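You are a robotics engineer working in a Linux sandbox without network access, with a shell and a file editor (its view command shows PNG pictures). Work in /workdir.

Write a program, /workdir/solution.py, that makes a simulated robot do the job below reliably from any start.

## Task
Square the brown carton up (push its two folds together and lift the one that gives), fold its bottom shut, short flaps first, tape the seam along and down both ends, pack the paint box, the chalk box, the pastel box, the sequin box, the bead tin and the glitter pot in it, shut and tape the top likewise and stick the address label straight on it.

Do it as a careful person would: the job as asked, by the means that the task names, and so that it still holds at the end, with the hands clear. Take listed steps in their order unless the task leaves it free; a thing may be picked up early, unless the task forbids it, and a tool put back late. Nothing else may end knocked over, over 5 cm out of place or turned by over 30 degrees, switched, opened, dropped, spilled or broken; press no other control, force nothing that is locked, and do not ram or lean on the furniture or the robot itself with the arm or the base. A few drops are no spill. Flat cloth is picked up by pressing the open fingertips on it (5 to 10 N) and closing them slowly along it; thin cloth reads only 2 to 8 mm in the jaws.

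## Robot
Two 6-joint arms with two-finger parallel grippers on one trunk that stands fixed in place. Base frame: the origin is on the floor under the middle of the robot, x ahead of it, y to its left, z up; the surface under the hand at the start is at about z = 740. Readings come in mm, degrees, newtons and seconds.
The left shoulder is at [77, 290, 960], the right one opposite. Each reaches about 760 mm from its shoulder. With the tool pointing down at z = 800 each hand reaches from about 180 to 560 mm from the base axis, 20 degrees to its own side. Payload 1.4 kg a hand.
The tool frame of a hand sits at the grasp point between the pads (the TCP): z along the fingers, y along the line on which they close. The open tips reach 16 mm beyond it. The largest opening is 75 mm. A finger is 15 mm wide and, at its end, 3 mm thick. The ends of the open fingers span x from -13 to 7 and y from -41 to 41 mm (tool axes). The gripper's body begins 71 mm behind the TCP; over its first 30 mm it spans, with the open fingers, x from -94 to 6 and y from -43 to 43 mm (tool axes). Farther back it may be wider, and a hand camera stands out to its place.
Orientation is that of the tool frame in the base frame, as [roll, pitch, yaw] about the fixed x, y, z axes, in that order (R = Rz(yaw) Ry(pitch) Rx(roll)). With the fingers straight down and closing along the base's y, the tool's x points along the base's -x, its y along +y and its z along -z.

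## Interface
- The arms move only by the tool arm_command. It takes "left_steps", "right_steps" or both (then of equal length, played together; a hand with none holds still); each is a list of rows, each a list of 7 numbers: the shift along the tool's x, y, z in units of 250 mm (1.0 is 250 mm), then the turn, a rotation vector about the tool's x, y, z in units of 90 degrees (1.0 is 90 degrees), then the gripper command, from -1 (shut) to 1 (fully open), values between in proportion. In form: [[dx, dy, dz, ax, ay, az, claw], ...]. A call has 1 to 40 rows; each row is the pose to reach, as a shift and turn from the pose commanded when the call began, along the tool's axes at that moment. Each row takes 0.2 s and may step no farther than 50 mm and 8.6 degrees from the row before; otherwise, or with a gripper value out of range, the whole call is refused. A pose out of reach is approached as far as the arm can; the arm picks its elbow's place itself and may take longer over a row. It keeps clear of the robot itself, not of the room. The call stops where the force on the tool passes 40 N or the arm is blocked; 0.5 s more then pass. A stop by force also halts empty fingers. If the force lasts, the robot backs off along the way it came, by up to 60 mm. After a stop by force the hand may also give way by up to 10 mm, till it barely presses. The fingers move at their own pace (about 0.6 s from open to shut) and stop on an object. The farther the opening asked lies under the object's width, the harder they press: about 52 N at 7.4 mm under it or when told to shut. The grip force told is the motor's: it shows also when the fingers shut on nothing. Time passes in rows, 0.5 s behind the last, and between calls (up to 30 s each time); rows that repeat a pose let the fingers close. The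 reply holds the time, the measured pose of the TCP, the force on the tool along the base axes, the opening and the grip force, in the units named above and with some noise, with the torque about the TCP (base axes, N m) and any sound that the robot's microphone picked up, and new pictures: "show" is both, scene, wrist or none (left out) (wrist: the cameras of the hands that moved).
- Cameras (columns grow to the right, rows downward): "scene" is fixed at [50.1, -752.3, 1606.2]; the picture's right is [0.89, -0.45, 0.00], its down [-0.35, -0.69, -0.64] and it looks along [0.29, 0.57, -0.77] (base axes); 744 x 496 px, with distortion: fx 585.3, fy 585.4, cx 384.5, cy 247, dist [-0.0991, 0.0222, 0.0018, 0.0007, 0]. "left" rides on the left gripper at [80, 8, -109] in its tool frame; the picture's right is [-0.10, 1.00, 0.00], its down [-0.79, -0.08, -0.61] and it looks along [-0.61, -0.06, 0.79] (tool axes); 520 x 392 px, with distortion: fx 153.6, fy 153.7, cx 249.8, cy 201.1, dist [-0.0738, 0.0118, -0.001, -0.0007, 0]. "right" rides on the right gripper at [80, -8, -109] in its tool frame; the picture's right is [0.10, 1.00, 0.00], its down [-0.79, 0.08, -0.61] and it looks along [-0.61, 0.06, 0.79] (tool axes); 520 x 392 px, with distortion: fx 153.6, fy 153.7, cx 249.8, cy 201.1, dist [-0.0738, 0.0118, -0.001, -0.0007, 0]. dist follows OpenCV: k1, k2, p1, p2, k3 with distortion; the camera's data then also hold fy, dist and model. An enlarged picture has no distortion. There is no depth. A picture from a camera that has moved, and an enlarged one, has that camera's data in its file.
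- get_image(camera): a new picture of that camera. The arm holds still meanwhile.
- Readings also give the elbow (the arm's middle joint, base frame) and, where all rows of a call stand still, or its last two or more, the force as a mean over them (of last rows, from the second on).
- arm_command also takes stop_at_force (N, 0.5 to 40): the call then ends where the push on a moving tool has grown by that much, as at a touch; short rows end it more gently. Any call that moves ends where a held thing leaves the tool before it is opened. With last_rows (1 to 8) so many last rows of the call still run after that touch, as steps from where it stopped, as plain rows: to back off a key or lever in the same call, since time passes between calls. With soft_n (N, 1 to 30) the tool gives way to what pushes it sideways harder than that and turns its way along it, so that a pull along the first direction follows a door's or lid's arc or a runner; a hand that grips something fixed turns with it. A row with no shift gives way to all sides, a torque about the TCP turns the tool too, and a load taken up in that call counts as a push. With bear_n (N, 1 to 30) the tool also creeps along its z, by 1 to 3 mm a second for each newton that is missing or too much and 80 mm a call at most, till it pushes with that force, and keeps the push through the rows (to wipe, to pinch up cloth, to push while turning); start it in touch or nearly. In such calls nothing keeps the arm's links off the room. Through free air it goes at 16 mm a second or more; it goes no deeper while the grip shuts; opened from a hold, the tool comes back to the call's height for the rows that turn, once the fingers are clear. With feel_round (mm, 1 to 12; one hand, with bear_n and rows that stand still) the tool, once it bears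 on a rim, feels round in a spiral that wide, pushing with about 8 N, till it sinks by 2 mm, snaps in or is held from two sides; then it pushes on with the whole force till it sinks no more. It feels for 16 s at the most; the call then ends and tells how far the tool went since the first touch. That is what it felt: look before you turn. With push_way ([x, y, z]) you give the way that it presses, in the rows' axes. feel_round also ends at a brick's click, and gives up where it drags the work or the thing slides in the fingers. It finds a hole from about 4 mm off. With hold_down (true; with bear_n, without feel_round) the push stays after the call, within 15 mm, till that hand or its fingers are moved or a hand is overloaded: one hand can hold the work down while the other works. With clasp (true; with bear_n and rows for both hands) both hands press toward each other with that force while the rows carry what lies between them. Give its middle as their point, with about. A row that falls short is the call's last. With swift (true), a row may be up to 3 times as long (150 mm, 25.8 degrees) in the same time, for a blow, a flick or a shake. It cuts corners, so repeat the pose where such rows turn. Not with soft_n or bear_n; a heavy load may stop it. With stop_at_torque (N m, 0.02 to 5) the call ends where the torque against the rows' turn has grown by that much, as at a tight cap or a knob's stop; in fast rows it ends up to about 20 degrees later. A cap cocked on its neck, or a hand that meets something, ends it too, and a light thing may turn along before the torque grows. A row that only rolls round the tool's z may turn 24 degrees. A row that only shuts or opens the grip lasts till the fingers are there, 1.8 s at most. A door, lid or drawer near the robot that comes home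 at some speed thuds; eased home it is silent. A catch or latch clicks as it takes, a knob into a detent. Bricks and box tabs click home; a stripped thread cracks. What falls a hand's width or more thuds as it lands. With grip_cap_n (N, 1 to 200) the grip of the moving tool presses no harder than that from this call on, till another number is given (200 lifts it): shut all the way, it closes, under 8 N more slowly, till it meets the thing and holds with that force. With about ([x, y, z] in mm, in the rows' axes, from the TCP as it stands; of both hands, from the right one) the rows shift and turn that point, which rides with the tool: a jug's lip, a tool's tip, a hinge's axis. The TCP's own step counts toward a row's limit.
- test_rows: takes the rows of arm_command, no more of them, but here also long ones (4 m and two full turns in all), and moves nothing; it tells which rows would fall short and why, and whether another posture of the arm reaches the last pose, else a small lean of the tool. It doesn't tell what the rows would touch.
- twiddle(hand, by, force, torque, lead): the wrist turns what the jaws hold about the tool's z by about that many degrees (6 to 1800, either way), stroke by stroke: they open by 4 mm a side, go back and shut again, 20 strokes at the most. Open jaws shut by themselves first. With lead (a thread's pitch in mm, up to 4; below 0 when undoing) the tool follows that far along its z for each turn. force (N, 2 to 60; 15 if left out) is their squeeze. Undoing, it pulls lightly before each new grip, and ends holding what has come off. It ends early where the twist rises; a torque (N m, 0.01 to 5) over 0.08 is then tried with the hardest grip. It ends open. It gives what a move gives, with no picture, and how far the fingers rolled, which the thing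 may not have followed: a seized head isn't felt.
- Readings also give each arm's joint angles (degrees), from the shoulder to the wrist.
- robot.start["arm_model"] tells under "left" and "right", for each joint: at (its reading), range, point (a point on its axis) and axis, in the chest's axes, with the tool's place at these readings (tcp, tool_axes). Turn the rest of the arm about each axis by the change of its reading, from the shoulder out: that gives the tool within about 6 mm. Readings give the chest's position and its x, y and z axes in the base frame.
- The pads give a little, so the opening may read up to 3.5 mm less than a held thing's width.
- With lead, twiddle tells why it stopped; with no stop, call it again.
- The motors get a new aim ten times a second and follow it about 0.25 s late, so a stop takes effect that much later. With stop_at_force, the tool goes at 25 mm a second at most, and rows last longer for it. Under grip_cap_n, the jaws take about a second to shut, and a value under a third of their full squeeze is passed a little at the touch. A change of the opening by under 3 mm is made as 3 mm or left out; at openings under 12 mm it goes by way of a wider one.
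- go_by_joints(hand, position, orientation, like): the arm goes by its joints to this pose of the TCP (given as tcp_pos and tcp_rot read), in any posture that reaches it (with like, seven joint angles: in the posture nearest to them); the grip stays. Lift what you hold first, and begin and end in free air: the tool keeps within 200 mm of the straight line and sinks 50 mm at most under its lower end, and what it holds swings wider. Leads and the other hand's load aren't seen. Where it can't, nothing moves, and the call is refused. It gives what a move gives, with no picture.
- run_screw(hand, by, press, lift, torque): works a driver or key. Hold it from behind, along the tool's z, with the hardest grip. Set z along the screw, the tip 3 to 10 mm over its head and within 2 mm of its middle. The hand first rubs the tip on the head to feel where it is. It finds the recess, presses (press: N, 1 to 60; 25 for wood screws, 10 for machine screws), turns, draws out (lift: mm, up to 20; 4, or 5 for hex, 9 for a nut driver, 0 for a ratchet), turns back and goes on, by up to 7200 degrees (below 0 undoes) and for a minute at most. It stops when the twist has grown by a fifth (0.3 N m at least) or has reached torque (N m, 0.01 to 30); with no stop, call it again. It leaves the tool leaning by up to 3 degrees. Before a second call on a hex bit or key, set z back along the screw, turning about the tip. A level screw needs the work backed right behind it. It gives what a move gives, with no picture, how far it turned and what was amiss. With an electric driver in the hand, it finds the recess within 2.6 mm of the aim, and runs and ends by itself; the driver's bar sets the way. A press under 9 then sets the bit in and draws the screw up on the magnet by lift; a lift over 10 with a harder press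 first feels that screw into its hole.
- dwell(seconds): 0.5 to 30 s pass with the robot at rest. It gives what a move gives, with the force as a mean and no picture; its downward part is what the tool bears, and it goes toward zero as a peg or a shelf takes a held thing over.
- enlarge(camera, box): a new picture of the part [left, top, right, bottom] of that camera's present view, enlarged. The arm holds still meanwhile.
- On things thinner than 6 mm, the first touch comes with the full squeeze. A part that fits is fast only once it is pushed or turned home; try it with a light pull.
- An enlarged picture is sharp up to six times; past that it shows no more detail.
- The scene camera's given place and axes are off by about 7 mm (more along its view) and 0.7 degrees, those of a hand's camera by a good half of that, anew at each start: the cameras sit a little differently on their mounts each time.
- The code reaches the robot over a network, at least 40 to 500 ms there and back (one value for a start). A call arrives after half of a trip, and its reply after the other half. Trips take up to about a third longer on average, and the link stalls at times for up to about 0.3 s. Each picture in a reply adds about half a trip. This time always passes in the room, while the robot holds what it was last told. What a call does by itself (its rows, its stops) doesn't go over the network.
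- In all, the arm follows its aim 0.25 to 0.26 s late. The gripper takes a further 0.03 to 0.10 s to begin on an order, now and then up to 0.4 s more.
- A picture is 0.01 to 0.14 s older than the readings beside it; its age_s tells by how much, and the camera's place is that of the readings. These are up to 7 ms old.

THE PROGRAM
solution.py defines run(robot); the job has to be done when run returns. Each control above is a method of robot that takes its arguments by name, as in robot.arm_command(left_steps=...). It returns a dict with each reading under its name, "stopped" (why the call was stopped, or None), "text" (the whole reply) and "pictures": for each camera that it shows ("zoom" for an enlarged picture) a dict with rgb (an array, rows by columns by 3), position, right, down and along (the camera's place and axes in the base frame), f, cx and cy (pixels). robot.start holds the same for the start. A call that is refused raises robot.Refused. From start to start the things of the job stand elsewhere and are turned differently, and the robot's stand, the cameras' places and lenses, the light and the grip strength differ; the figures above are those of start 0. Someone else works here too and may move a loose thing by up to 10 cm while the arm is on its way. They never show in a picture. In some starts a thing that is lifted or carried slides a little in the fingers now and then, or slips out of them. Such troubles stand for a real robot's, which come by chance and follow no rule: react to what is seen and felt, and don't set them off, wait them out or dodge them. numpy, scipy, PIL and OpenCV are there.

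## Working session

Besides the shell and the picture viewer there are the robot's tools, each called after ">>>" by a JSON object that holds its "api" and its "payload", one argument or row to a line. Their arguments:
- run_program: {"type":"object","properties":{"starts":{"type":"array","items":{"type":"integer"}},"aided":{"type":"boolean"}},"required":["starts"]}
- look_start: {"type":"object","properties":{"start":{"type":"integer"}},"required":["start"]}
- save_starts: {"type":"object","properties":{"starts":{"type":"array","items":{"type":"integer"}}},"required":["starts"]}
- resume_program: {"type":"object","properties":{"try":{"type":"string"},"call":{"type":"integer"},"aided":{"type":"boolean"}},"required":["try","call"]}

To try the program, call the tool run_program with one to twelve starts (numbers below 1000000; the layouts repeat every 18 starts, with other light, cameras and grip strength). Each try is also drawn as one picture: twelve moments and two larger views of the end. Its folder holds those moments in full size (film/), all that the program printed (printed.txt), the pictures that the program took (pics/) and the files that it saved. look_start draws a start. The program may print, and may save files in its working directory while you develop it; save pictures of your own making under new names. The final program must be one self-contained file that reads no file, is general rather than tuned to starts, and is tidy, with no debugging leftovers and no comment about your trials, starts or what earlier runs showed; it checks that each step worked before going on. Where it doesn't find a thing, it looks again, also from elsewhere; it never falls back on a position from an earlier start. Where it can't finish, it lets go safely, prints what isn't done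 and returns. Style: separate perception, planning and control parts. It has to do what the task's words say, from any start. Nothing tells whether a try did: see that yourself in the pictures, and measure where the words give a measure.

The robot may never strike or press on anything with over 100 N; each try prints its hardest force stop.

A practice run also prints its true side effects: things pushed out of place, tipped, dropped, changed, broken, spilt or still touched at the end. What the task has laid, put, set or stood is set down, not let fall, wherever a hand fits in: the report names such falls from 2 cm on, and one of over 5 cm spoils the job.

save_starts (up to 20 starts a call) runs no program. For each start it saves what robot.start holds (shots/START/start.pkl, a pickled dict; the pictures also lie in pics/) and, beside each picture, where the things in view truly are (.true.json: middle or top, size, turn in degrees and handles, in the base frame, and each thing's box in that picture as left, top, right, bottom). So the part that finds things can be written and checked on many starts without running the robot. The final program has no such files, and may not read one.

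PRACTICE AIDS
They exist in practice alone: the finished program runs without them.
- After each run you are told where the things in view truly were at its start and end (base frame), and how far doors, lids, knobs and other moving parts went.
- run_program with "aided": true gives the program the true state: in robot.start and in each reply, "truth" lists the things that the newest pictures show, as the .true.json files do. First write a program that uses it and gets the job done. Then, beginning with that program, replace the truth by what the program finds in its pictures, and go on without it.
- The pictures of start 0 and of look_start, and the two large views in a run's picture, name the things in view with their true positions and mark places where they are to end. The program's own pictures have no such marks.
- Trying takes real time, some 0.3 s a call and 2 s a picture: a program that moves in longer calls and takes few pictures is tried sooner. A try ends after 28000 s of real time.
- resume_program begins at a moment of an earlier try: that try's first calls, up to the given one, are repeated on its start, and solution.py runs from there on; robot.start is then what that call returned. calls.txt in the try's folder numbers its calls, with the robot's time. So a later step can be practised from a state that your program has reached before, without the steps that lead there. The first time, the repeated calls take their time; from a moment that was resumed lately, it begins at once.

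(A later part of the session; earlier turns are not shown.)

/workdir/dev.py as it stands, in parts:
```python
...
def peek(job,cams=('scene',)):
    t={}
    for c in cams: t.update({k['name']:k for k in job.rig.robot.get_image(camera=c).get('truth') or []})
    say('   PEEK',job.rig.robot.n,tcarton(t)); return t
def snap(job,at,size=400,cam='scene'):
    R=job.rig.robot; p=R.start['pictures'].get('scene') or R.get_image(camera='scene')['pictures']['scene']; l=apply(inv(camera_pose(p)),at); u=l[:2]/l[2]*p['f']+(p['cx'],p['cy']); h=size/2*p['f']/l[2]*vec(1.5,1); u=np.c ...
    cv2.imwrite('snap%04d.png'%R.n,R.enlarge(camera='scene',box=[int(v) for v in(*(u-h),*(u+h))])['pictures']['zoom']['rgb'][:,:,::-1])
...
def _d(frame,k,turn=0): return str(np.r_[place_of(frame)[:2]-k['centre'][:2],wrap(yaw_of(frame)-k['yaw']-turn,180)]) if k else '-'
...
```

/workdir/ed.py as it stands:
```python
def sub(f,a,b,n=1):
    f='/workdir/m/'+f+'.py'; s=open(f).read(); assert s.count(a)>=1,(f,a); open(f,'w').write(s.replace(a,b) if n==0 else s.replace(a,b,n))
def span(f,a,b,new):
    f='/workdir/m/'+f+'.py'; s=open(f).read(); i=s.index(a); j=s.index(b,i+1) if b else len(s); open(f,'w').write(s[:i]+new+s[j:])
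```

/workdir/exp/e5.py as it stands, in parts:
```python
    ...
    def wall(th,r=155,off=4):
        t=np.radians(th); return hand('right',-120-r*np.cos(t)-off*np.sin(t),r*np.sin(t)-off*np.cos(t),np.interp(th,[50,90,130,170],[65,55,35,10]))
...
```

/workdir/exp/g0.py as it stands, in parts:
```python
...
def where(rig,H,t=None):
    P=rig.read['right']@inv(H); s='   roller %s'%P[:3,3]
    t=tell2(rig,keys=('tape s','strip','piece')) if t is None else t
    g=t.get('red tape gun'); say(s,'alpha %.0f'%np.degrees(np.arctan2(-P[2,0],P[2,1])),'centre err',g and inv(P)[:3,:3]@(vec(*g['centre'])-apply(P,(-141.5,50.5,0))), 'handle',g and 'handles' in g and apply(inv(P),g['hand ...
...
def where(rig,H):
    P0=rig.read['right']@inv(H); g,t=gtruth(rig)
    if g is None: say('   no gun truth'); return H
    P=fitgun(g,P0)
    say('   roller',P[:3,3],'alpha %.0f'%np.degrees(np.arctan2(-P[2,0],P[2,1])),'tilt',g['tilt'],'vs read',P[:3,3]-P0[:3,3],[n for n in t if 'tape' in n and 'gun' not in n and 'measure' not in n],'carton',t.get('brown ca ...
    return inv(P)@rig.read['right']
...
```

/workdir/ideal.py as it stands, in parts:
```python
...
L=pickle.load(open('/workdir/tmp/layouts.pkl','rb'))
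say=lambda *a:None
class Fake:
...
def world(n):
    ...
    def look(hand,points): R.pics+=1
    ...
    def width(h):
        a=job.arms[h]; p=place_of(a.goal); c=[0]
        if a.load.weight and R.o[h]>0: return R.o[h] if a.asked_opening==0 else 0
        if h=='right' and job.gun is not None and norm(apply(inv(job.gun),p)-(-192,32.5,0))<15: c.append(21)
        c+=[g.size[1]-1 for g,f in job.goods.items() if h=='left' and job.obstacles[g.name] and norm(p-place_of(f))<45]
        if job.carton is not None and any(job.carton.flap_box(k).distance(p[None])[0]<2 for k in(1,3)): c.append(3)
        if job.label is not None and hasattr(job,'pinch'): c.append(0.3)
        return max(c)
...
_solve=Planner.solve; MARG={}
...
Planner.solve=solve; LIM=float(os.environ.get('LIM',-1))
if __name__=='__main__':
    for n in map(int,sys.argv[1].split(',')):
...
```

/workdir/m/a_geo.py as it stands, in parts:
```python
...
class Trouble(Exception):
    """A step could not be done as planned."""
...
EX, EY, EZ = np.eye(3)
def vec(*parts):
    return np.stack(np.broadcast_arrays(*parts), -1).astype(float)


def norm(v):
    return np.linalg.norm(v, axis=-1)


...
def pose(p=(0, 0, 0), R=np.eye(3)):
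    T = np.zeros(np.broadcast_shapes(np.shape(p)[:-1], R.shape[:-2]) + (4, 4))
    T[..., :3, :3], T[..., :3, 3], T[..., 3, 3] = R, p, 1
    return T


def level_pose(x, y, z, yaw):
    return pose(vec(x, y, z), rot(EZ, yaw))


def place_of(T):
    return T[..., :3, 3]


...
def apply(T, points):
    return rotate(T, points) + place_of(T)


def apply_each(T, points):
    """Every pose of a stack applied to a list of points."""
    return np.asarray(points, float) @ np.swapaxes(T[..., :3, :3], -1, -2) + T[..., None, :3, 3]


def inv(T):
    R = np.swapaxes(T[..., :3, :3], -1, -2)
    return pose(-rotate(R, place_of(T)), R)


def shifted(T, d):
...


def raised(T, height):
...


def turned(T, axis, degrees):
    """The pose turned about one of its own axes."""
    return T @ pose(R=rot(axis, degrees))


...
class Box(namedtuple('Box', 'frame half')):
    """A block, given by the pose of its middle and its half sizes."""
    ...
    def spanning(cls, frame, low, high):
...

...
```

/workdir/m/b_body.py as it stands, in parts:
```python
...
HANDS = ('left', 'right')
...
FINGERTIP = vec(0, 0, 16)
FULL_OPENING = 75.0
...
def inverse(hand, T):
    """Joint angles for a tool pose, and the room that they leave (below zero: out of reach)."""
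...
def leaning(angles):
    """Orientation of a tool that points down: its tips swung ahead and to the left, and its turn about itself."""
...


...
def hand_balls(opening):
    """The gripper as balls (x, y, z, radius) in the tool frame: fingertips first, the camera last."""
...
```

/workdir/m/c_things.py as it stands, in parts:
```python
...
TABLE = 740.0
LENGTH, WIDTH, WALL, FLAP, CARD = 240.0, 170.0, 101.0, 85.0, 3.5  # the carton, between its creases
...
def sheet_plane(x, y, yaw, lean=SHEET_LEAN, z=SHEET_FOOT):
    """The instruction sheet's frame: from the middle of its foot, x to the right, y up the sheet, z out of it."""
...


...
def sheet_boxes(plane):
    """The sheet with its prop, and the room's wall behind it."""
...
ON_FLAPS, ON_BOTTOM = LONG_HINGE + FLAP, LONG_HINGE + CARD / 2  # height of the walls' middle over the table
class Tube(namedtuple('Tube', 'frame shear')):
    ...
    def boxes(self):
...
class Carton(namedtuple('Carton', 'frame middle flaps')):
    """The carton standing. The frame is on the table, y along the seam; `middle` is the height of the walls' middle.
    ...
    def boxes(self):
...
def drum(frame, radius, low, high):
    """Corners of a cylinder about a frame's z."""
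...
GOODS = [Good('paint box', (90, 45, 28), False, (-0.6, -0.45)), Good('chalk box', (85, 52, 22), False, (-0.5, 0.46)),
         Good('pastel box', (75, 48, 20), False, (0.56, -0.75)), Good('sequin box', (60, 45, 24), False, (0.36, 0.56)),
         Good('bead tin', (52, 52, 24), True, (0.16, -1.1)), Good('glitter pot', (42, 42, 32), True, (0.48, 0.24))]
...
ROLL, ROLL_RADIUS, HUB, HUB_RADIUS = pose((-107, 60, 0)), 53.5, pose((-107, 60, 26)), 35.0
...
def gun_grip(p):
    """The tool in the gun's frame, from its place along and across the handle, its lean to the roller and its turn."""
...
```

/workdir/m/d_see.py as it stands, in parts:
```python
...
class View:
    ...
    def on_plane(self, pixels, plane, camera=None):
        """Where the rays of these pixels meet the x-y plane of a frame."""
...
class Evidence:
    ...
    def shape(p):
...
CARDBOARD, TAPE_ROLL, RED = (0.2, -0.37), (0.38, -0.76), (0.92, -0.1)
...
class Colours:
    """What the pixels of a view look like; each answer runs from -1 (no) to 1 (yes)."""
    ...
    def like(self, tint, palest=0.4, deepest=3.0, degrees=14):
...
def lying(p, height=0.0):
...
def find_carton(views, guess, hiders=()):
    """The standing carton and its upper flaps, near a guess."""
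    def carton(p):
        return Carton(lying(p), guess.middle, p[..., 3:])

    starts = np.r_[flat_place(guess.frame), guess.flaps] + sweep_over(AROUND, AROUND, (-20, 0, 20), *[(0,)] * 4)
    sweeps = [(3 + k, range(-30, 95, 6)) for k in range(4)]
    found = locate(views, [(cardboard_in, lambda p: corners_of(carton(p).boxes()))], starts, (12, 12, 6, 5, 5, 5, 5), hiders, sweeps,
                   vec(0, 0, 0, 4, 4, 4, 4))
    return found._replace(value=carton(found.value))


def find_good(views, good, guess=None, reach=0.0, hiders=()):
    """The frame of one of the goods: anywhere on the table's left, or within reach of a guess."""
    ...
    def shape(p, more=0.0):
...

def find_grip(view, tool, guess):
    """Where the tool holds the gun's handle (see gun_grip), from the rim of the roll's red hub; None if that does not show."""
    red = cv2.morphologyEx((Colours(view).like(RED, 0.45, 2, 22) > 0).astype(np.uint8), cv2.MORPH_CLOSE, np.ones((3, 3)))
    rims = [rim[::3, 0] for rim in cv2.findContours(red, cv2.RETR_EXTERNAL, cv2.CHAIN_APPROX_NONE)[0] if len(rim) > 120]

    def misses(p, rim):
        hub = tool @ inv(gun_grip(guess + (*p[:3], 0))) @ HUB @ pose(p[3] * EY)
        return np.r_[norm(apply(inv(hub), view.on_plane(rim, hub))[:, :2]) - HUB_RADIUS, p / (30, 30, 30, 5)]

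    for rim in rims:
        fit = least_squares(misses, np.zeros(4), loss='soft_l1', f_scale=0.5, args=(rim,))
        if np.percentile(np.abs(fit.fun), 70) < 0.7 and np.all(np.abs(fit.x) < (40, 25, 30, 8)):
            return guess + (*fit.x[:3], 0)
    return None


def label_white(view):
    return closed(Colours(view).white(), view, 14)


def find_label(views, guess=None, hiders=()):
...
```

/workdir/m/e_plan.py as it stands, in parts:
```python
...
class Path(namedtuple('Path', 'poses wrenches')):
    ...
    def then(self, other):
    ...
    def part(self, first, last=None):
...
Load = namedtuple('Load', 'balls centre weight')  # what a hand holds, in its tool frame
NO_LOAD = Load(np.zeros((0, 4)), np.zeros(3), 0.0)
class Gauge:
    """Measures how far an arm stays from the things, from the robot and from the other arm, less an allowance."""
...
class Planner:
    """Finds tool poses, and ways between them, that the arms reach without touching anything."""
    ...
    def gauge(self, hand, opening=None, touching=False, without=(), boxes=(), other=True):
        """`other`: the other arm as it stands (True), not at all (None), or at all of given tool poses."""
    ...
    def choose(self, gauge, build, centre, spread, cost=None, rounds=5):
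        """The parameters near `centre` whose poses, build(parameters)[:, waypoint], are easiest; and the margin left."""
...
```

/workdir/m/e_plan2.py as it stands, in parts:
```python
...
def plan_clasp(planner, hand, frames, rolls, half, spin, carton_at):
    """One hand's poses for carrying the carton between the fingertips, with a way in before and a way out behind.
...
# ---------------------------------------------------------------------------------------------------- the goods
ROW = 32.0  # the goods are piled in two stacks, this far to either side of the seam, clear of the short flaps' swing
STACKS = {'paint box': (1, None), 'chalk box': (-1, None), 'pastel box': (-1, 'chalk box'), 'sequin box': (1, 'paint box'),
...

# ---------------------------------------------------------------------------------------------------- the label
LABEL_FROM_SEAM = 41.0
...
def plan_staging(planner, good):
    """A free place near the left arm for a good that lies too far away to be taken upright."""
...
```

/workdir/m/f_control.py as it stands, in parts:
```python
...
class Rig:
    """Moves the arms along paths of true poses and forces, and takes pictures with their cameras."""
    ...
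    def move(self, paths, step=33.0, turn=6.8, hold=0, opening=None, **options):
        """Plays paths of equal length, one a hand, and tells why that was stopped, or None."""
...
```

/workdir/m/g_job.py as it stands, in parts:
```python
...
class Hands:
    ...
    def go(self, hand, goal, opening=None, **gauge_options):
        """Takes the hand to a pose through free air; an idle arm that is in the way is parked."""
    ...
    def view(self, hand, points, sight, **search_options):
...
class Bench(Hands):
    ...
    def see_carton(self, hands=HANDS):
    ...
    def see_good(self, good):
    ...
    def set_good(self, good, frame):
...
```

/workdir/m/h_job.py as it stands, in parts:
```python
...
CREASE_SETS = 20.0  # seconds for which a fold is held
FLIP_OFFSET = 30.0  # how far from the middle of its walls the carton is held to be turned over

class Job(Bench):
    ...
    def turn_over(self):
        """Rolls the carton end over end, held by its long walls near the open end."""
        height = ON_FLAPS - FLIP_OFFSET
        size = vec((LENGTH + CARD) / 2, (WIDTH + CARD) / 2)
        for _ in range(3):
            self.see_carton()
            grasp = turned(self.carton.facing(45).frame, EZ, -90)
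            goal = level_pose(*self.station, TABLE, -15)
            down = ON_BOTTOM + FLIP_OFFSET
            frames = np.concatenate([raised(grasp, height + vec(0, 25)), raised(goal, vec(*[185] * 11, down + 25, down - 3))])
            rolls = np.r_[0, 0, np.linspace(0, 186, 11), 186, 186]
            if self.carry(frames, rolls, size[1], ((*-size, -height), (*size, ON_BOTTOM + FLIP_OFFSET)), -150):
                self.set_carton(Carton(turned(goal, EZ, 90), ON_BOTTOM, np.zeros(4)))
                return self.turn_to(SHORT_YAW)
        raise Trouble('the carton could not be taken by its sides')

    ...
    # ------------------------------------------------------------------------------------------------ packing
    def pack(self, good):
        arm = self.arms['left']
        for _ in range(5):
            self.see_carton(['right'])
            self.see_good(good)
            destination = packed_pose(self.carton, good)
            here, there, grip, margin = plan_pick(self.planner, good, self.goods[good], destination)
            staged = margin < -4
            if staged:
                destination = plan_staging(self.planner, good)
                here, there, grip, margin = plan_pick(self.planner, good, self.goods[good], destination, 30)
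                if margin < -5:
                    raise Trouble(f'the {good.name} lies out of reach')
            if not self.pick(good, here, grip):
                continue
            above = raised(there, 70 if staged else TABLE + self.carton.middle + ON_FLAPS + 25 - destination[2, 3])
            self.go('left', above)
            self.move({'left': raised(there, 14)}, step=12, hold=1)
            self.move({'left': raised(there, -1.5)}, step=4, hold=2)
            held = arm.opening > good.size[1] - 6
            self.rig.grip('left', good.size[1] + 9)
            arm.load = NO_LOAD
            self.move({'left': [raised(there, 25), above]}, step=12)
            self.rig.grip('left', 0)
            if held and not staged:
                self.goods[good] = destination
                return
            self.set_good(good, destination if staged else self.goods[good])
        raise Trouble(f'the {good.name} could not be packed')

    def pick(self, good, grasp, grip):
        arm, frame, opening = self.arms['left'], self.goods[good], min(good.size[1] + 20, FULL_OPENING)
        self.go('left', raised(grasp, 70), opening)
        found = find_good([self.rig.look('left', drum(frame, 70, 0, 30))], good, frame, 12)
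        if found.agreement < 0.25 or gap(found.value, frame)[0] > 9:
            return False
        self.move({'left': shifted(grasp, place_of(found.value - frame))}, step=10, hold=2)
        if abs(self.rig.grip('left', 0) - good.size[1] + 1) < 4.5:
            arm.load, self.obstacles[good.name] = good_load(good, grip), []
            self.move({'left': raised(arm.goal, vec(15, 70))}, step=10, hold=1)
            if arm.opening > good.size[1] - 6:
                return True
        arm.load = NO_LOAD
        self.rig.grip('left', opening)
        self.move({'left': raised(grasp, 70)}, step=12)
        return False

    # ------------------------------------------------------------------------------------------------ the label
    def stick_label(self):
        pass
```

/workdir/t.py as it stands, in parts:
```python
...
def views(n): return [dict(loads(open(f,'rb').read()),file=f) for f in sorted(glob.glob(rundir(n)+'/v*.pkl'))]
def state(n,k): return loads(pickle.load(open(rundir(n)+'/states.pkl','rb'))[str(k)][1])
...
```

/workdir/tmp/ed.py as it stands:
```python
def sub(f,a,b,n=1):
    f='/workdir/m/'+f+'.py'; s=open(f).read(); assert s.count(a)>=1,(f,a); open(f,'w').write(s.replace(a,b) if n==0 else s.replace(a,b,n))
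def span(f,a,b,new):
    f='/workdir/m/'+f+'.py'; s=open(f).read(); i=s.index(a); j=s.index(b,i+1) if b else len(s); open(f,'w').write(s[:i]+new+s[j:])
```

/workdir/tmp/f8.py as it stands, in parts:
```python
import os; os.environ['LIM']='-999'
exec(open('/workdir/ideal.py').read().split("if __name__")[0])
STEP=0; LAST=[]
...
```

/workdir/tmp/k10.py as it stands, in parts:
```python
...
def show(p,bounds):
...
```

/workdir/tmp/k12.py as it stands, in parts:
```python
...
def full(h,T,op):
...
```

View /workdir/tmp/b.png

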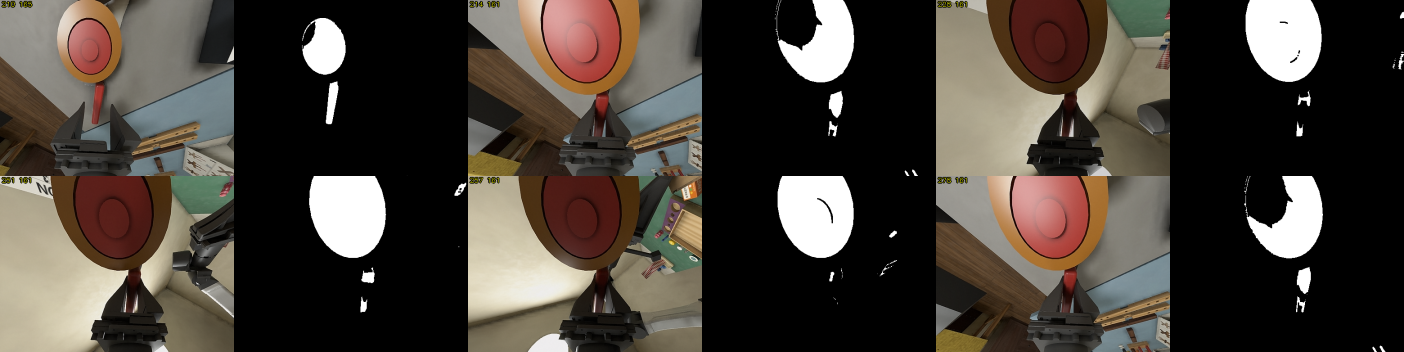

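```bash
cd /workdir && ./py - <<'E'
from ed import *
span('d_see','def find_grip','def label_white','''def find_grip(view, tool, guess):
    """Where the tool holds the gun's handle (see gun_grip), from the rim of the roll's red hub; None if that does not show."""
    red = cv2.morphologyEx((Colours(view).like(RED, 0.35, 2, 22) > 0).astype(np.uint8), cv2.MORPH_CLOSE, np.ones((3, 3)))

    def misses(p, rim):
        hub = tool @ inv(gun_grip(guess + (*p[:3], 0))) @ HUB @ pose(p[3] * EY)
        return np.r_[norm(apply(inv(hub), view.on_plane(rim, hub))[:, :2]) - HUB_RADIUS, p / (20, 20, 10, 4)]

    for contour in cv2.findContours(red, cv2.RETR_EXTERNAL, cv2.CHAIN_APPROX_NONE)[0]:
        hull, rim = cv2.convexHull(contour), contour[::4, 0].astype(float)
        rim = rim[[cv2.pointPolygonTest(hull, tuple(point), True) < 1.5 for point in rim]]
        rim = rim[np.all((rim > 2) & (rim < vec(*red.shape[::-1]) - 3), -1)]
        if len(rim) > 40:
            fit = least_squares(misses, np.zeros(4), loss='soft_l1', f_scale=0.3, args=(rim,))
            if np.percentile(np.abs(fit.fun), 70) < 0.6 and np.all(np.abs(fit.x) < (30, 20, 25, 8)):
                return guess + (*fit.x[:3], 0)
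    return None


''')
E
cat > tmp/g6.py <<'E'
from t import *
job,_,_=state(57,6)
for r,g in ((58,vec(-195,-2,25,180)),(60,vec(-192,-2,3,180))):
  for v in views(r):
    V=v['view']; k=v['truth'].get('red tape gun')
    if V.hand!='right' or not k or k['centre'][2]<790: continue
    tool=job.rig.calibration.tool('right',V.q); f=find_grip(V,tool,g)
    print(v['file'][-7:],f,None if f is None else apply(tool@inv(gun_grip(f)),(-141.5,50.5,0))-k['centre'])
E
./py tmp/g6.py
cat > tmp/f10.py <<'E'
import os; os.environ['LIM']='-999'
exec(open('/workdir/ideal.py').read().split("if __name__")[0])
STEP=0; LAST=[]
def solve2(self,gauge,build,centre,spread,what,cost=None,least=-3.0):
    b,P=_solve(self,gauge,build,centre,spread,what,cost,-3) if 0 else _solve(self,gauge,build,centre,spread,what,cost,-99); q,room=inverse(gauge.hand,P); g=gauge(q); LAST.append('%3.0f@%-2d/%3.0f@%-2d s%4.0f'%(room.min()-4,room.argmin(),g.min(),g.argmin(),b[0])); return b,P
Planner.solve=solve2
job,R=world(4); job.obstacles.pop('unknown')
for st in ((390,-100),(425,-40)):
 job.obstacles['sheet']=sheet_boxes(sheet_plane(st[0]+148,-50,0))
 for name,y0,y1,size in (('long',-45,-15,vec(122,87)),('long',-45,0,vec(122,87)),('short',45,-5,vec(87,122)),('short',45,10,vec(87,122))):
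  for off in (30,42):
   h=ON_FLAPS-off; down=ON_BOTTOM+off
   fr=np.concatenate([raised(level_pose(*st,740,y0),h+vec(0,25)),raised(level_pose(*st,740,y1),vec(*[185]*11,down+25,down-3))])
   o=[]
   for sg,spin in ((1,-150),(-1,30)):
    rolls=sg*np.r_[0,0,np.linspace(0,186,11),186,186]
    for hand in HANDS:
      plan_clasp(job.planner,hand,fr,rolls,size[1],spin,lambda f,r:[Box.spanning(turned(f,EY,r),(*-size,-h),(*size,down))]); o.append(LAST[-1])
    o.append('|')
   print(st,name,y1,off,*o)
E
./py tmp/f10.py
```

```text
201.pkl [-189.3    2.1   28.1  180. ] [-0.6  0.2 -0.4]
215.pkl [-191.1    4.8   27.9  180. ] [ 1.2 -3.5 -2.6]
278.pkl [-189.8    2.9   28.   180. ] [ 0.1  2.2 -2.2]
214.pkl [-192.2    1.1    5.   180. ] [ 0.3  2.6 -1. ]
228.pkl [-192.9    5.6    3.1  180. ] [ 0.4 -1.7 -5.4]
251.pkl [-193.     5.3    3.3  180. ] [-0.1 -1.2 -7.4]
257.pkl [-192.8    5.7    3.1  180. ] [ 1.1 -2.1 -4.6]
278.pkl [-192.6    1.9    4.5  180. ] [ 0.4  2.4 -1.5]
(390, -100) long -15 30   7@14/  0@16 s-118  -1@3 / -1@17 s-108 |  10@3 /  9@1  s  32  -2@18/ -7@3  s  47 |
(390, -100) long -15 42   7@16/  6@1  s -95   0@3 / 10@17 s -97 |  11@18/  9@1  s  33   2@15/  2@3  s  46 |
(390, -100) long 0 30   6@14/ -0@16 s-120  -0@3 /  0@16 s -71 |  10@3 / 10@1  s  25  -5@4 / -1@3  s  39 |
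(390, -100) long 0 42   7@18/ -5@1  s-128  -6@3 / -1@1  s -85 |  11@3 /  9@1  s  25  -4@16/ -6@3  s  29 |
(390, -100) short -5 30  -3@1 /-12@2  s-104 -12@0 /-10@2  s-192 |  -2@18/ -0@1  s  12 -37@0 /  3@16 s 114 |
(390, -100) short -5 42   0@1 /-28@1  s-109 -14@0 / -9@2  s-194 |  -2@16/  0@2  s  10 -26@4 / -2@3  s  91 |
(390, -100) short 10 30   0@1 /-17@1  s-113 -21@0 / -9@2  s-177 |  -4@1 /  3@1  s  18 -41@10/ -1@7  s -55 |
(390, -100) short 10 42  -0@1 /-31@1  s-118 -18@0 / -9@2  s-180 |   0@1 /  0@2  s  26 -34@18/  0@7  s 109 |
(425, -40) long -15 30   6@16/ -0@2  s-111   3@3 /  1@17 s-126 |   7@3 /  9@16 s  42   2@3 / 14@12 s  25 |
(425, -40) long -15 42   6@3 /  3@2  s-103   1@16/-15@2  s-120 |   7@3 /  7@1  s  36   4@3 / 11@2  s  28 |
(425, -40) long 0 30   2@0 / -0@2  s-114   5@0 / -3@0  s-107 |   7@3 / 12@1  s  29   1@3 /  8@16 s  23 |
(425, -40) long 0 42   7@16/  5@2  s -95   7@10/-10@2  s-110 |   8@3 /  9@1  s  32   0@3 /  9@16 s  29 |
(425, -40) short -5 30   1@1 /-10@0  s-105 -15@0 / -2@2  s-203 |  -1@3 /  5@16 s  12   5@16/  4@1  s  33 |
(425, -40) short -5 42   0@1 /-21@1  s -99 -14@2 / -2@2  s-201 |  -4@3 /  6@2  s  12   6@16/  4@1  s  36 |
(425, -40) short 10 30  -0@1 /-11@1  s-109 -20@0 / -3@2  s-192 |   3@3 /  7@2  s  20  -7@3 / -4@3  s  74 |
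(425, -40) short 10 42   0@14/-24@1  s-109 -20@0 / -2@2  s-191 |   3@1 /  6@2  s  22   2@0 / -6@0  s  37 |
```

```bash
cd /workdir && ./py - <<'E'
from ed import *
sub('h_job',"FLIP_OFFSET = 30.0","FLIP_OFFSET = 38.0")
sub('h_job',"rolls = np.r_[0, 0, np.linspace(0, 186, 11), 186, 186]","rolls = -np.r_[0, 0, np.linspace(0, 186, 11), 186, 186]")
sub('h_job',"ON_BOTTOM + FLIP_OFFSET)), -150)","ON_BOTTOM + FLIP_OFFSET)), 32)")
sub('h_job',"goal = level_pose(*self.station, TABLE, -15)","goal = level_pose(*self.station, TABLE, -18)")
E
cat > exp/flipdbg.py <<'E'
_send=Rig.send
def send(self,rows,options):
    n=len(next(iter(rows.values())).poses)
    if len(rows)==2 and n>14:
        for k in range(0,n,8):
            s=_send(self,{h:p.part(k,k+8) for h,p in rows.items()},options)
            class J: rig=self
            peek(J); snap(J,vec(400,-50,900),520)
            if s: return s
        return None
    return _send(self,rows,options)
Rig.send=send
E
R=60:7 U=8 VB=1 ./mk exp/flipdbg.py
```

```text
resume 060_start4 287
22:00:17
```

>>> {"api": "resume_program", "payload": {
  "try": "060_start4",
  "call": 287,
  "aided": true
}}

```text
start 4: the program ran to its end; ended at 752 s after 69 calls; force stops 0; side effects: none; picture: runs/061_start4/film.png
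truly, at the start (base frame, mm): brown carton middle [441.0, -61.0, 742.0], turned -110.0 degrees; paint box middle [465.0, 187.0, 754.0], turned 158.0 degrees; brown carton inside top [400.0, -45.0, 828.0], turned -110.0 degrees; chalk box middle [345.0, 187.0, 751.0], turned -102.0 degrees; pastel box middle [447.0, 299.0, 750.0], turned -51.0 degrees; sequin box middle [589.0, 113.0, 752.0], turned 129.0 degrees; bead tin middle [569.0, 216.0, 752.0], turned -116.0 degrees; glitter pot middle [677.0, 190.0, 756.0], turned 167.0 degrees; address label middle [681.0, -525.0, 815.0], turned -95.0 degrees; wooden gift tray middle [350.0, 480.0, 755.0], turned -90.0 degrees; round tape measure middle [394.0, 658.0, 752.0], turned 90.0 degrees; brown carton back bottom flap middle [294.0, -187.0, 752.0], turned to 0.0 degrees (shut 90.0, open 0.0); ribbon roll middle [220.0, 658.0, 753.0], turned 90.0 degrees; needle case middle [451.0, 658.0, 763.0], turned 90.0 degrees; brown carton right bottom flap middle [285.0, -221.0, 745.0], turned to -0.0 degrees (shut 90.0, open 0.0); brown carton back wall middle [382.0, -220.0, 752.0], turned to 178.0 degrees (shut 90.0, open 0.0)
truly, at the end (base frame, mm): brown carton middle [492.0, -56.0, 792.0], turned -94.0 degrees; paint box middle [465.0, 187.0, 754.0], turned 158.0 degrees; chalk box middle [345.0, 187.0, 751.0], turned -102.0 degrees; pastel box middle [447.0, 299.0, 750.0], turned -51.0 degrees; sequin box middle [589.0, 113.0, 752.0], turned 129.0 degrees; bead tin middle [569.0, 216.0, 752.0], turned -116.0 degrees; glitter pot middle [677.0, 190.0, 756.0], turned 167.0 degrees; address label middle [681.0, -525.0, 815.0], turned -95.0 degrees; brown carton right top flap middle [397.0, -169.0, 882.0],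 turned to -0.0 degrees (shut 90.0, open 0.0); brown carton left top flap middle [415.0, 74.0, 882.0], turned to -0.0 degrees (shut 90.0, open 0.0); brown carton back top flap middle [320.0, -40.0, 886.0], turned to 1.4 degrees (shut 90.0, open 0.0); brown carton front top flap middle [492.0, -56.0, 886.0], turned to 0.7 degrees (shut 90.0, open 0.0); brown carton right wall middle [397.0, -169.0, 792.0], turned to 90.8 degrees (shut 90.0, open 0.0); brown carton left wall middle [415.0, 74.0, 792.0], turned to 90.8 degrees (shut 90.0, open 0.0); brown carton back wall middle [319.0, -40.0, 792.0], turned to 89.2 degrees (shut 90.0, open 0.0); brown carton right bottom flap middle [401.0, -126.0, 747.0], turned to 92.2 degrees (shut 90.0, open 0.0)
truly, parts that move: brown carton back bottom flap turns from 90 (shut) to 0 (open) degrees: 0 at the start, 0 to 90.5 on the way, 90 at the end; brown carton right bottom flap turns from 90 (shut) to 0 (open) degrees: -0 at the start, -0 to 95.2 on the way, 92.2 at the end; brown carton back wall turns from 90 (shut) to 0 (open) degrees: 178 at the start, 88.7 to 178 on the way, 89.2 at the end; brown carton front bottom flap turns from 90 (shut) to 0 (open) degrees: 52.4 at the start, 52.4 to 90.5 on the way, 90.4 at the end; brown carton right wall turns from 90 (shut) to 0 (open) degrees: 91.3 at the start, 90.8 to 91.3 on the way, 90.8 at the end; brown carton left bottom flap turns from 90 (shut) to 0 (open) degrees: 95.6 at the start, 91.6 to 95.6 on the way, 91.6 at the end; brown carton left wall turns from 90 (shut) to 0 (open) degrees: 91.3 at the start, 90.8 to 91.3 on the way, 90.8 at the end; brown carton back top flap turns from 90 (shut) to 0 (open) degrees: 1.2 at the start, -0.1 to 4 on the way, 1.4 at the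 end
```

```bash
cd /workdir && N=100 W=150 ./L | grep -v "mv.*F.*w \[0 0 0\]"; ./show 4 0.5
```

```text
runs/061_start4
== 7 turn the carton over call 287 t 647 real 0
 fit [397 -53 45 90 94 90 94] 0.61 0.96
 SEE 291 carton [396.5 -52.9 44.9] [90 94 90 94] | front [456.0, 9.0, 876.0] yaw 135.0 tilt 90 mid [396 -53 876] yaw -134.7 bb:90 fb:90 lb:96 lw:91 rb
 mv 295 l [457 10 836] err [-1 2 -2] 0d F [6 5 -2] w [-4 -4 0] o 0.0
 mv 295 r [337 -118 839] err [2 -4 0] 1d F [-6 -8 1] w [4 4 0] o 0.0
 PEEK 297 front [439.0, 25.0, 943.0] yaw 150.0 tilt 94 bb:90 bt:-0 fb:90 ft:1 lb:95 lw:91 rb:95
 PEEK 301 front [412.0, 35.0, 967.0] yaw 159.0 tilt 95 mid [385.5 -48 960 ] yaw -110.8 bb:90 bt:-0 fb:90 ft:1 lb:95 lt:-0 lw:91 rb:95
 PEEK 305 front [398.0, 40.0, 953.0] yaw 158.0 tilt 94 mid [373 -43 947.5] yaw -112.4 bb:90 bt:-0 fb:90 ft:1 lb:95 lt:-0 lw:91 rb:95
 PEEK 309 front [390.0, 44.0, 924.0] yaw 100.0 tilt 91 bb:90 bt:-0 fb:90 ft:1 lb:94 lt:-0 lw:91 rb:94
 PEEK 313 front [431.0, 33.0, 890.0] yaw -16.0 tilt 88 mid [406 -51 893] yaw 74.1 bb:90 bt:-0 fb:90 ft:1 lb:92 lt:0 lw:91 rb:94
 PEEK 317 front [441.0, 30.0, 893.0] yaw -16.0 tilt 88 mid [415 -52.5 895 ] yaw 73.8 bb:90 bt:-0 fb:90 ft:1 lb:92 lt:0 lw:91 rb:94
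 PEEK 321 front [441.0, 29.0, 891.0] yaw -16.0 tilt 88 bb:90 bt:-0 fb:90 ft:1 lb:92 lt:0 rb:94 rt:-0
 PEEK 325 front [441.0, 31.0, 871.0] yaw -18.0 tilt 91 mid [414 -52 869] yaw 72.2 bb:90 bt:-0 fb:90 ft:1 lb:92 lt:-0 lw:91 rb:93
 PEEK 329 front [438.0, 30.0, 828.0] yaw -18.0 tilt 92 bb:90 bt:-0 fb:90 ft:1 lb:92 lt:-0 rb:93 rt:-0
 mv 331 l [427 32 861] err [0 -1 5] 1d F [1 6 2] w [-2 -6 0] o 0.0
 mv 331 r [369 -132 852] err [-4 0 -4] 1d F [-5 -7 4] w [2 6 0] o 0.0
 mv 332 l [425 32 828] err [-1 -0 0] 1d F [1 6 1] w [-2 -6 0] o 0.0
 mv 332 r [371 -133 826] err [-2 -1 -3] 1d F [-2 -6 2] w [2 6 0] o 0.0
 PEEK 334 front [421.0, 31.0, 792.0] yaw -16.0 tilt 90 bb:90 bt:-0 fb:90 ft:1 lb:92 lt:-0 lw:91 rb:93 rt:-0
 PEEK 338 front [421.0, 31.0, 792.0] yaw -16.0 tilt 90 mid [396.5 -52 792 ] yaw 74.3 bb:90 bt:-0 fb:90 ft:1 lb:92 lt:-0 lw:91 rt:-0
 fit [396 -52 74 5 4 7 7] 0.76 0.98
 SEE 344 carton [396.2 -52.5 73.8] [5 4 7 7] | front [421.0, 31.0, 792.0] yaw -16.0 tilt 90 mid [396.5 -52 792 ] yaw 74.3 bb:90 bt:-0 fb:90 ft:1 lb:92
 fit [405 -46 -4 7 5 7 8] 0.76 0.98
 SEE 356 carton [404.8 -45.8 -3.8] [7 5 7 8] | front [492.0, -56.0, 792.0] yaw -94.0 tilt 90 mid [406 -47.5 792 ] yaw -4.2 bt:1 ft:1 lb:92 lt:-0 lw:91
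== end call 356 t 752 real 124 views 6
11
```

View /workdir/tmp/a.png

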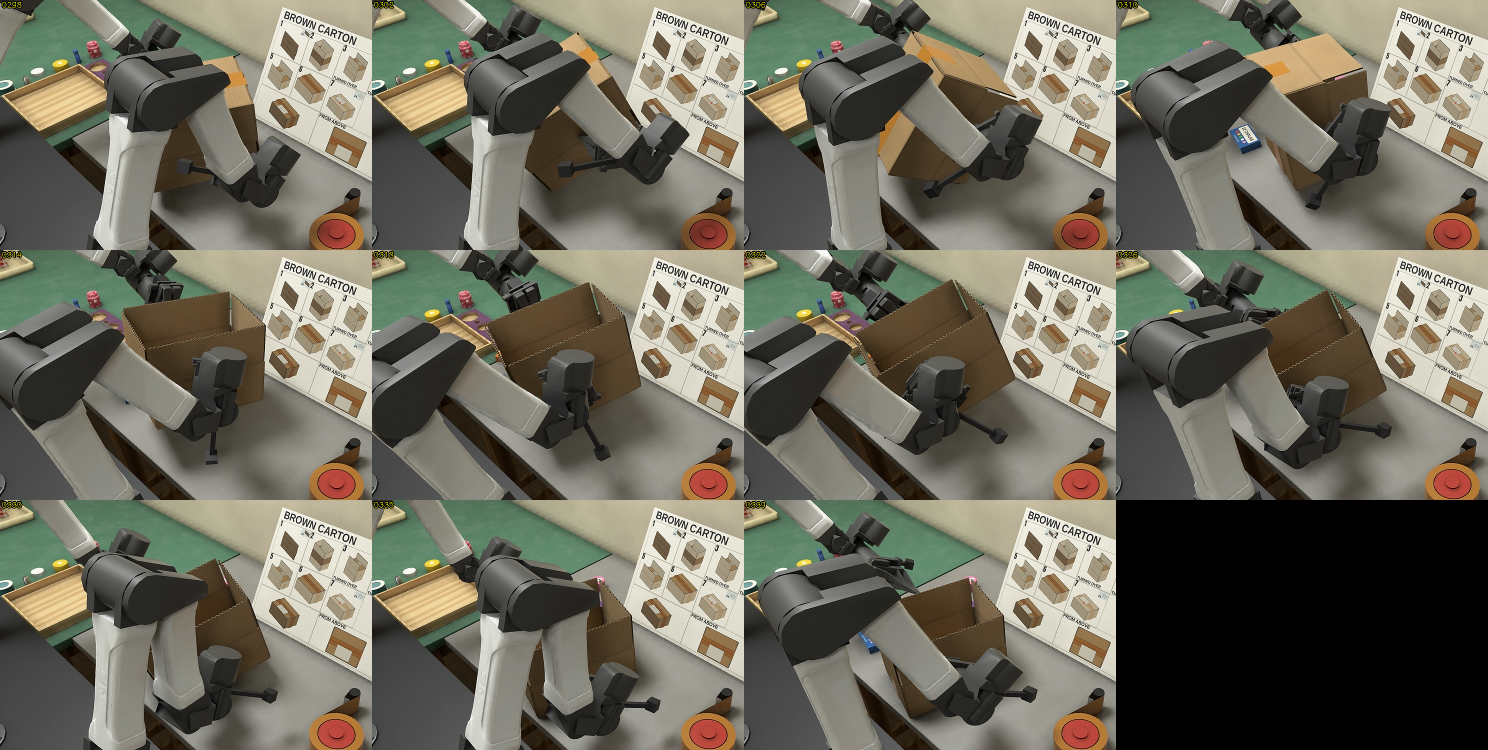

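```bash
cd /workdir
./py - <<'E'
from ed import *
sub('h_job',"rolls = -np.r_[0, 0, np.linspace(0, 186, 11), 186, 186]","rolls = -np.r_[0, 0, np.linspace(0, 150, 11), 150, 150]")
sub('h_job',"ON_BOTTOM + FLIP_OFFSET)), 32)","ON_BOTTOM + FLIP_OFFSET)), 15)")
sub('h_job','''held by its long walls near the open end."""''','''held by its long walls near the open end; its weight takes it the last of the way."""''')
span('e_plan2','ROW = 32.0','# ---------------------------------------------------------------------------------------------------- the label','''# The goods go in two piles, to either side of the seam and clear of the short flaps' swing.
PILES = {1: ('paint box', 'sequin box', 'bead tin'), -1: ('chalk box', 'pastel box', 'glitter pot')}
Pick = namedtuple('Pick', 'here there grip width margin')  # the tool at both ends and in the good's frame; the width it holds


def packed_pose(carton, good, tilt=0.0):
    """Where a good belongs in the carton; tilted inward about its lower edge, it leaves the hand room at the wall."""
    side, names = next((side, names) for side, names in PILES.items() if good.name in names)
    below = names[:names.index(good.name)]
    height = 2 * CARD + sum(other.size[2] for other in GOODS if other.name in below)
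    edge = pose(side * good.size[1] / 2 * EY)
    return carton.frame @ level_pose(side * (37 - len(below)), 0, height, 90) @ turned(edge, EX, -side * tilt) @ inv(edge)


def good_load(good, grip):
    length, width, height = good.size
    centres = vec(np.linspace(-1, 1, 3) * (length - width + 20) / 2, 0, height / 2)
    return Load(np.column_stack([apply_each(inv(grip), centres), np.full(3, width / 2 + 2)]), np.zeros(3), 0.6)


def plan_pick(planner, good, frame, destination, freely=False):
    """How the left hand takes a good to its destination. With `freely` it may lean far, and the good may land turned.

    A box may be taken either way round and a round good from any side; the fingers lean only along the faces that they hold.
    """
    length, width, height = good.size
    options = []
    for here, there in itertools.product(range(0, 360, 90 if good.round or (freely and length < 65) else 180), (0, 180)):
        across = length if here % 180 else width
        slide = 0 if good.round or here % 180 else (length - 45) / 3

        def grips(p, here=here, slide=slide):
            turn = level_pose(0, 0, 0, here + good.round * p[..., 2])
            return turn, pose(vec(np.clip(p[..., 0], -slide, slide), 0, FINGERTIP[2] + 0.3 * height), leaning(vec(p[..., 1], 0, 0)))

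        def build(p, there=there, grips=grips):
            turn, grip = grips(p)
            ends = np.stack([frame @ turn @ grip, turned(destination, EZ, there + p[:, 3]) @ grip], 1)
            return raised(ends[:, [0, 0, 1, 1, 1]], vec(0, 70, 0, 50, 70 if freely else 110))

        gauge = planner.gauge('left', across + 8, touching=True, without=[good.name], other=None)
        best, margin = planner.choose(gauge, build, np.zeros(4), (8, 30, 30, 50) if freely else (8, 6, 30, 2), rounds=5)
        options.append(Pick(*build(best[None])[0, [0, 2]], np.matmul(*grips(best)), across, margin))
    return max(options, key=lambda pick: min(pick.margin, 6) - 5 * norm(pick.here[:2, 2]))


''')
span('h_job','    def pack(self, good):','    # ------------------------------------------------------------------------------------------------ the label','''    def pack(self, good):
        for _ in range(6):
            self.see_carton(['right'])
            self.see_good(good)
            pick = plan_pick(self.planner, good, self.goods[good], packed_pose(self.carton, good, 9))
            say('   pick', pick.margin, pick.width, pick.here[:3, 2] * 57)
            if pick.margin < -7:
                self.bring_nearer(good)
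            elif self.take(good, pick) and self.put(good, pick, TABLE + self.carton.middle + ON_FLAPS + 25):
                self.obstacles[good.name] = []
                return
        raise Trouble(f'the {good.name} could not be packed')

    def bring_nearer(self, good):
        pick = plan_pick(self.planner, good, self.goods[good], plan_staging(self.planner, good), True)
        say('   stage', pick.margin, pick.width, pick.here[:3, 2] * 57)
        if pick.margin < -6:
            raise Trouble(f'the {good.name} lies out of reach')
        if self.take(good, pick) and self.put(good, pick, TABLE + 60):
            self.set_good(good, pick.there @ inv(pick.grip))

    def take(self, good, pick):
        """Grips and lifts the good, if a last look shows it in its place; tells whether it is held."""
        arm, frame, opening = self.arms['left'], self.goods[good], min(pick.width + 20, FULL_OPENING)
        self.go('left', raised(pick.here, 70), opening)
        found = find_good([self.rig.look('left', drum(frame, 70, 0, 30))], good, frame, 12)
        shift = place_of(found.value - frame)
        say('   last look', shift, '%.2f %.2f' % found[1:], _d(found.value, self.rig.robot.fresh.get(good.name)))
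        if found.agreement < 0.25 or norm(shift) > 14:
            return False
        self.move({'left': raised(shifted(pick.here, shift), vec(35, 0))}, step=10, hold=2)
        if abs(self.rig.grip('left', 0) - pick.width + 1) < 4.5:
            arm.load, self.obstacles[good.name] = good_load(good, pick.grip), []
            self.move({'left': raised(arm.goal, vec(15, 70))}, step=10, hold=1)
            if arm.opening > pick.width - 6:
                return True
        arm.load = NO_LOAD
        self.rig.grip('left', opening)
        self.move({'left': raised(pick.here, 70)}, step=12)
        return False

    def put(self, good, pick, clear):
        """Sets the good down from the height `clear`; tells whether it was still held then."""
        arm = self.arms['left']
        above = raised(pick.there, clear - (pick.there @ inv(pick.grip))[2, 3])
        self.go('left', above)
        if arm.opening > pick.width - 6:
            self.move({'left': raised(pick.there, 14)}, step=12, hold=1)
            self.move({'left': raised(pick.there, -2)}, step=4, hold=2)
        held = arm.opening > pick.width - 6
        arm.load = NO_LOAD
        if arm.goal[2, 3] < above[2, 3]:
            self.rig.grip('left', pick.width + 7)
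            self.move({'left': [raised(pick.there, 25), above]}, step=12)
        self.rig.grip('left', 0)
        return held

''')
sub('d_see',"    return found._replace(value=carton(found.value))","    flaps = found.value[3:]\n    return found._replace(value=Carton(lying(found.value), guess.middle, np.where(np.abs(flaps) < 14, 0, flaps)))")
E
sed -i 's/^say=lambda \*a:None/say=lambda *a:None; _d=say/; s/^    n=0$/    n=0; fresh={}/; s/c+=\[g.size\[1\]-1 for g,f/c+=[g.size[1 if g.round or abs(f[:3,1]@a.goal[:3,1])>0.7 else 0]-1 for g,f/' ideal.py; sed -i 's/^say=lambda \*a:None; _d=say/_d=lambda *a:None\ndef say(*a):\n    if a[0] in ("   stage",) or a[0]=="   pick" and a[1]<0: print(STEP,*a)/' ideal.py;  LIM=-2 ./id 0,4,1,2 5,6,7,3,8 14 | grep -v "^layout\|push the"
```

```text
    3 r clasp the carton room -2@0 free 2@0 [-52.  13.  15.  14.  11.] [ -37.   28.  126.   86.   27. -116.]
8    pick -11.320676495235205 45 [ -7.6   0.4 -56.5]
8    stage 27.78041011045102 45 [  1.   -0.1 -57. ]
8    pick -11.320676495235205 45 [ -7.6  -0.  -56.5]
8    stage 27.664309959078057 45 [  0.   0. -57.]
8    pick -11.320676495235205 45 [ -7.6   0.  -56.5]
8    stage 27.664309959078057 45 [  0.   0. -57.]
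8    pick -11.320676495235205 45 [ -7.6   0.  -56.5]
8    stage 27.664309959078057 45 [  0.   0. -57.]
8    pick -11.320676495235205 45 [ -7.6   0.  -56.5]
8    stage 27.664309959078057 45 [  0.   0. -57.]
8    pick -11.320676495235205 45 [ -7.6   0.  -56.5]
8    stage 27.664309959078057 45 [  0.   0. -57.]
  FAIL 8 pack the paint box Trouble('the paint box could not be packed') [('<lambda>', 18), ('pack', 328)]
  station [ 391.1 -100. ] calls 242 rows 2313 pics 58 76s
8    pick -7.85742438131382 45 [ -7.5   3.  -56.4]
8    stage 25.208859176125884 45 [  2.2  -0.9 -56.9]
8    pick -7.85742438131382 45 [ -8.1   0.1 -56.4]
8    stage 27.664309959077944 45 [  0.  -0. -57.]
8    pick -7.85742438131382 45 [ -8.1   0.  -56.4]
8    stage 27.664309959077944 45 [  0.   0. -57.]
8    pick -7.85742438131382 45 [ -8.1   0.  -56.4]
8    stage 27.664309959077944 45 [  0.   0. -57.]
8    pick -7.85742438131382 45 [ -8.1   0.  -56.4]
8    stage 27.664309959077944 45 [  0.   0. -57.]
8    pick -7.85742438131382 45 [ -8.1   0.  -56.4]
8    stage 27.664309959077944 45 [  0.   0. -57.]
  FAIL 8 pack the paint box Trouble('the paint box could not be packed') [('<lambda>', 18), ('pack', 328)]
  station [425. -90.] calls 252 rows 2405 pics 60 71s
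8    pick -10.3406436343668 45 [  1.3  -7.6 -56.5]
8    stage 17.517561383279187 45 [  3.7 -21.1 -52.8]
8    pick -10.283913804475873 45 [ -0.9   7.1 -56.6]
8    stage 27.66430995907783 45 [  0.  -0. -57.]
8    pick -10.283913804475873 45 [ -7.1   0.  -56.6]
8    stage 27.664309959078057 45 [  0.   0. -57.]
8    pick -10.283913804475873 45 [ -7.1   0.  -56.6]
8    stage 27.664309959078057 45 [  0.   0. -57.]
8    pick -10.283913804475873 45 [ -7.1   0.  -56.6]
8    stage 27.664309959078057 45 [  0.   0. -57.]
8    pick -10.283913804475873 45 [ -7.1   0.  -56.6]
8    stage 27.664309959078057 45 [  0.   0. -57.]
  FAIL 8 pack the paint box Trouble('the paint box could not be packed') [('<lambda>', 18), ('pack', 328)]
  station [ 425. -120.] calls 252 rows 2468 pics 60 64s
8    pick -4.183603312797345 45 [ -1.9  -7.5 -56.5]
9    pick -2.081803211126683 52 [ -2.9   2.7 -56.9]
10    pick -3.1632237804819994 48 [  0.8   5.6 -56.7]
11    pick -5.261320770010727 45 [  2.6  -0.4 -56.9]
ROW TOO LONG 43.96658988286263 8.906437200611503 6 11
12    pick -10.003058686871508 52 [  8.6  -9.2 -55.6]
12    stage 13.382409979209026 52 [ 32.1  15.7 -44.4]
12    pick -4.610935947892941 52 [ -8.1  -3.6 -56.3]
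13    pick -3.3922150283186454 42 [ -2.1   6.9 -56.5]
  station [425. -50.] calls 264 rows 2859 pics 63 76s
8    pick -1.2251799610247147 45 [  7.6  -5.5 -56.2]
9    pick -1.3198268765499108 52 [ -5.5   2.6 -56.7]
10    pick -2.1364192518031615 48 [ -2.9   5.1 -56.7]
11    pick -3.190142183548886 45 [  3.2   7.2 -56.5]
12    pick -10.431486858289595 52 [  5.6  11.7 -55.5]
12    stage 6.484063997599717 52 [ 28.2  14.8 -47.3]
12    pick -3.9050954768483876 52 [  5.4   6.1 -56.4]
13    pick -3.2562119922687316 42 [ -5.5   0.1 -56.7]
  station [419.4 -40. ] calls 264 rows 2915 pics 63 85s
8    pick -2.9306035692484187 45 [  9.2   1.5 -56.2]
9    pick -1.307209176781683 52 [  2.4  -3.8 -56.8]
10    pick -1.8467416948317918 48 [  1.4  -5.3 -56.7]
11    pick -2.685324686565835 45 [ -2.4   8.3 -56.3]
12    pick -3.616148244162815 52 [  5.5  -6.  -56.4]
13    pick -2.1236089985505373 42 [  0.4   7.1 -56.6]
  station [425. -40.] calls 252 rows 2850 pics 60 76s
    2 r lift the right fold room 38@4 free -3@1 [ 51.  15. -19.] 
8    pick -4.301201959066205 45 [  2.5  -6.8 -56.5]
9    pick -2.081803211126683 52 [ -4.    0.1 -56.9]
10    pick -3.1632237804819994 48 [ -5.6  -0.9 -56.7]
11    pick -79.92231161087835 45 [  0.2   4.3 -56.8]
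11    stage -4.698897453563627 60 [ 40.   -2.1 -40.6]
ROW TOO LONG 52.37825215143391 6.5870846298050285 12 11
11    pick -3.7584999450474896 45 [ -1.    7.6 -56.5]
12    pick -4.551048646197444 52 [  0.9  -8.4 -56.4]
13    pick -3.3922150283186454 42 [ -2.2   6.9 -56.5]
  station [425. -50.] calls 264 rows 2897 pics 63 69s
8    pick -2.9306035692484187 45 [  0.3   9.3 -56.2]
9    pick -1.307209176781683 52 [ -4.4   0.2 -56.8]
10    pick -2.2206477185036277 48 [ -5.    4.2 -56.6]
11    pick -2.685324686565835 45 [ -8.    3.2 -56.3]
12    pick -3.4355747189550954 52 [  4.2   8.9 -56.1]
13    pick -23.30488573290276 42 [ 10.8  -6.3 -55.6]
13    stage 8.944198944435826 42 [ 40.8  -7.6 -39.1]
13    pick -2.6808174289527216 42 [ -6.1   3.3 -56.6]
  station [425. -40.] calls 264 rows 2883 pics 63 76s
8    pick -2.8128876835571313 45 [ -3.5  -8.7 -56.2]
9    pick -1.307209176781683 52 [ -4.4   0.8 -56.8]
10    pick -2.2206477185036277 48 [ -4.3  -5.  -56.6]
11    pick -30.366240329622496 45 [ 17.2  -6.6 -53.9]
11    stage 11.80468824845312 45 [ 36.1 -13.8 -41.9]
11    pick -2.685324686565835 45 [ -0.   -8.7 -56.3]
12    pick -5.22761244165801 52 [  5.6  12.2 -55.4]
13    pick -3.0530543037664444 42 [  4.    6.8 -56.5]
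  station [425. -40.] calls 265 rows 2950 pics 63 71s
```

```bash
cd /workdir && cat > tmp/f11.py <<'E'
from t import *
for x,y in ((391,-100),(350,-100),(320,-100),(300,-120),(425,-50),(380,-50),(350,-50)):
  o=[]
  for yaw in (-20,-5,10,25):
    c=Carton(level_pose(x,y,740,yaw),ON_BOTTOM,np.zeros(4)); m=[]
    for g in (GOODS[0],GOODS[1],GOODS[4]):
        best=[]
        for th in (0,180):
            T=raised(turned(packed_pose(c,g,9),EZ,th)@pose((0,0,16+0.3*g.size[2]),leaning((0,0,0))),vec(0,50,110,TABLE+215-packed_pose(c,g)[2,3]))
            q,room=inverse('left',T); best.append((room.min()-4,Gauge('left',hand_balls(g.size[1]+8),c.boxes(),None,True)(q).min()))
        m.append('%3.0f/%3.0f'%max(best,key=min))
    o.append(' '.join(m))
  print(x,y,' | '.join(o))
E
./py tmp/f11.py
```

```text
391 -100 -16/  1 -29/ -2 -15/ -1 | -17/  1 -28/ -2 -17/ -1 | -33/  1 -34/ -2 -33/ -1 | -46/-22 -47/-24 -46/-15
350 -100 -15/  1 -28/-12 -11/ -1 | -21/  1 -24/ -2 -21/ -1 | -33/  2 -34/-12 -32/  3 | -35/-12 -35/-23 -34/-12
320 -100  -8/  1 -19/ -2  -8/ -1 | -23/  2 -25/ -2 -22/  0 | -25/  2 -27/-12 -25/  0 | -27/-18 -27/-27 -27/-18
300 -120 -11/  1 -21/ -2 -11/ -1 | -26/  2 -28/ -9 -26/  0 | -29/  1 -30/-16 -29/  0 | -30/-21 -30/-26 -30/-21
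425 -50 -13/  1 -29/ -2 -13/ -1 | -15/  1 -29/ -2 -15/ -1 | -26/  1 -28/ -2 -26/ -1 | -39/ -7 -40/-14 -38/ -6
380 -50  -2/  1 -22/ -2  -1/ -1 | -14/  1 -16/ -2 -14/ -1 | -22/  2 -24/ -4 -22/  0 | -25/ -4 -26/-20 -25/ -4
350 -50  -1/  1 -14/ -2  -1/ -1 | -16/  2 -17/ -2 -16/  0 | -17/  2 -25/ -4 -17/  0 | -19/-11 -23/-26 -19/-11
```

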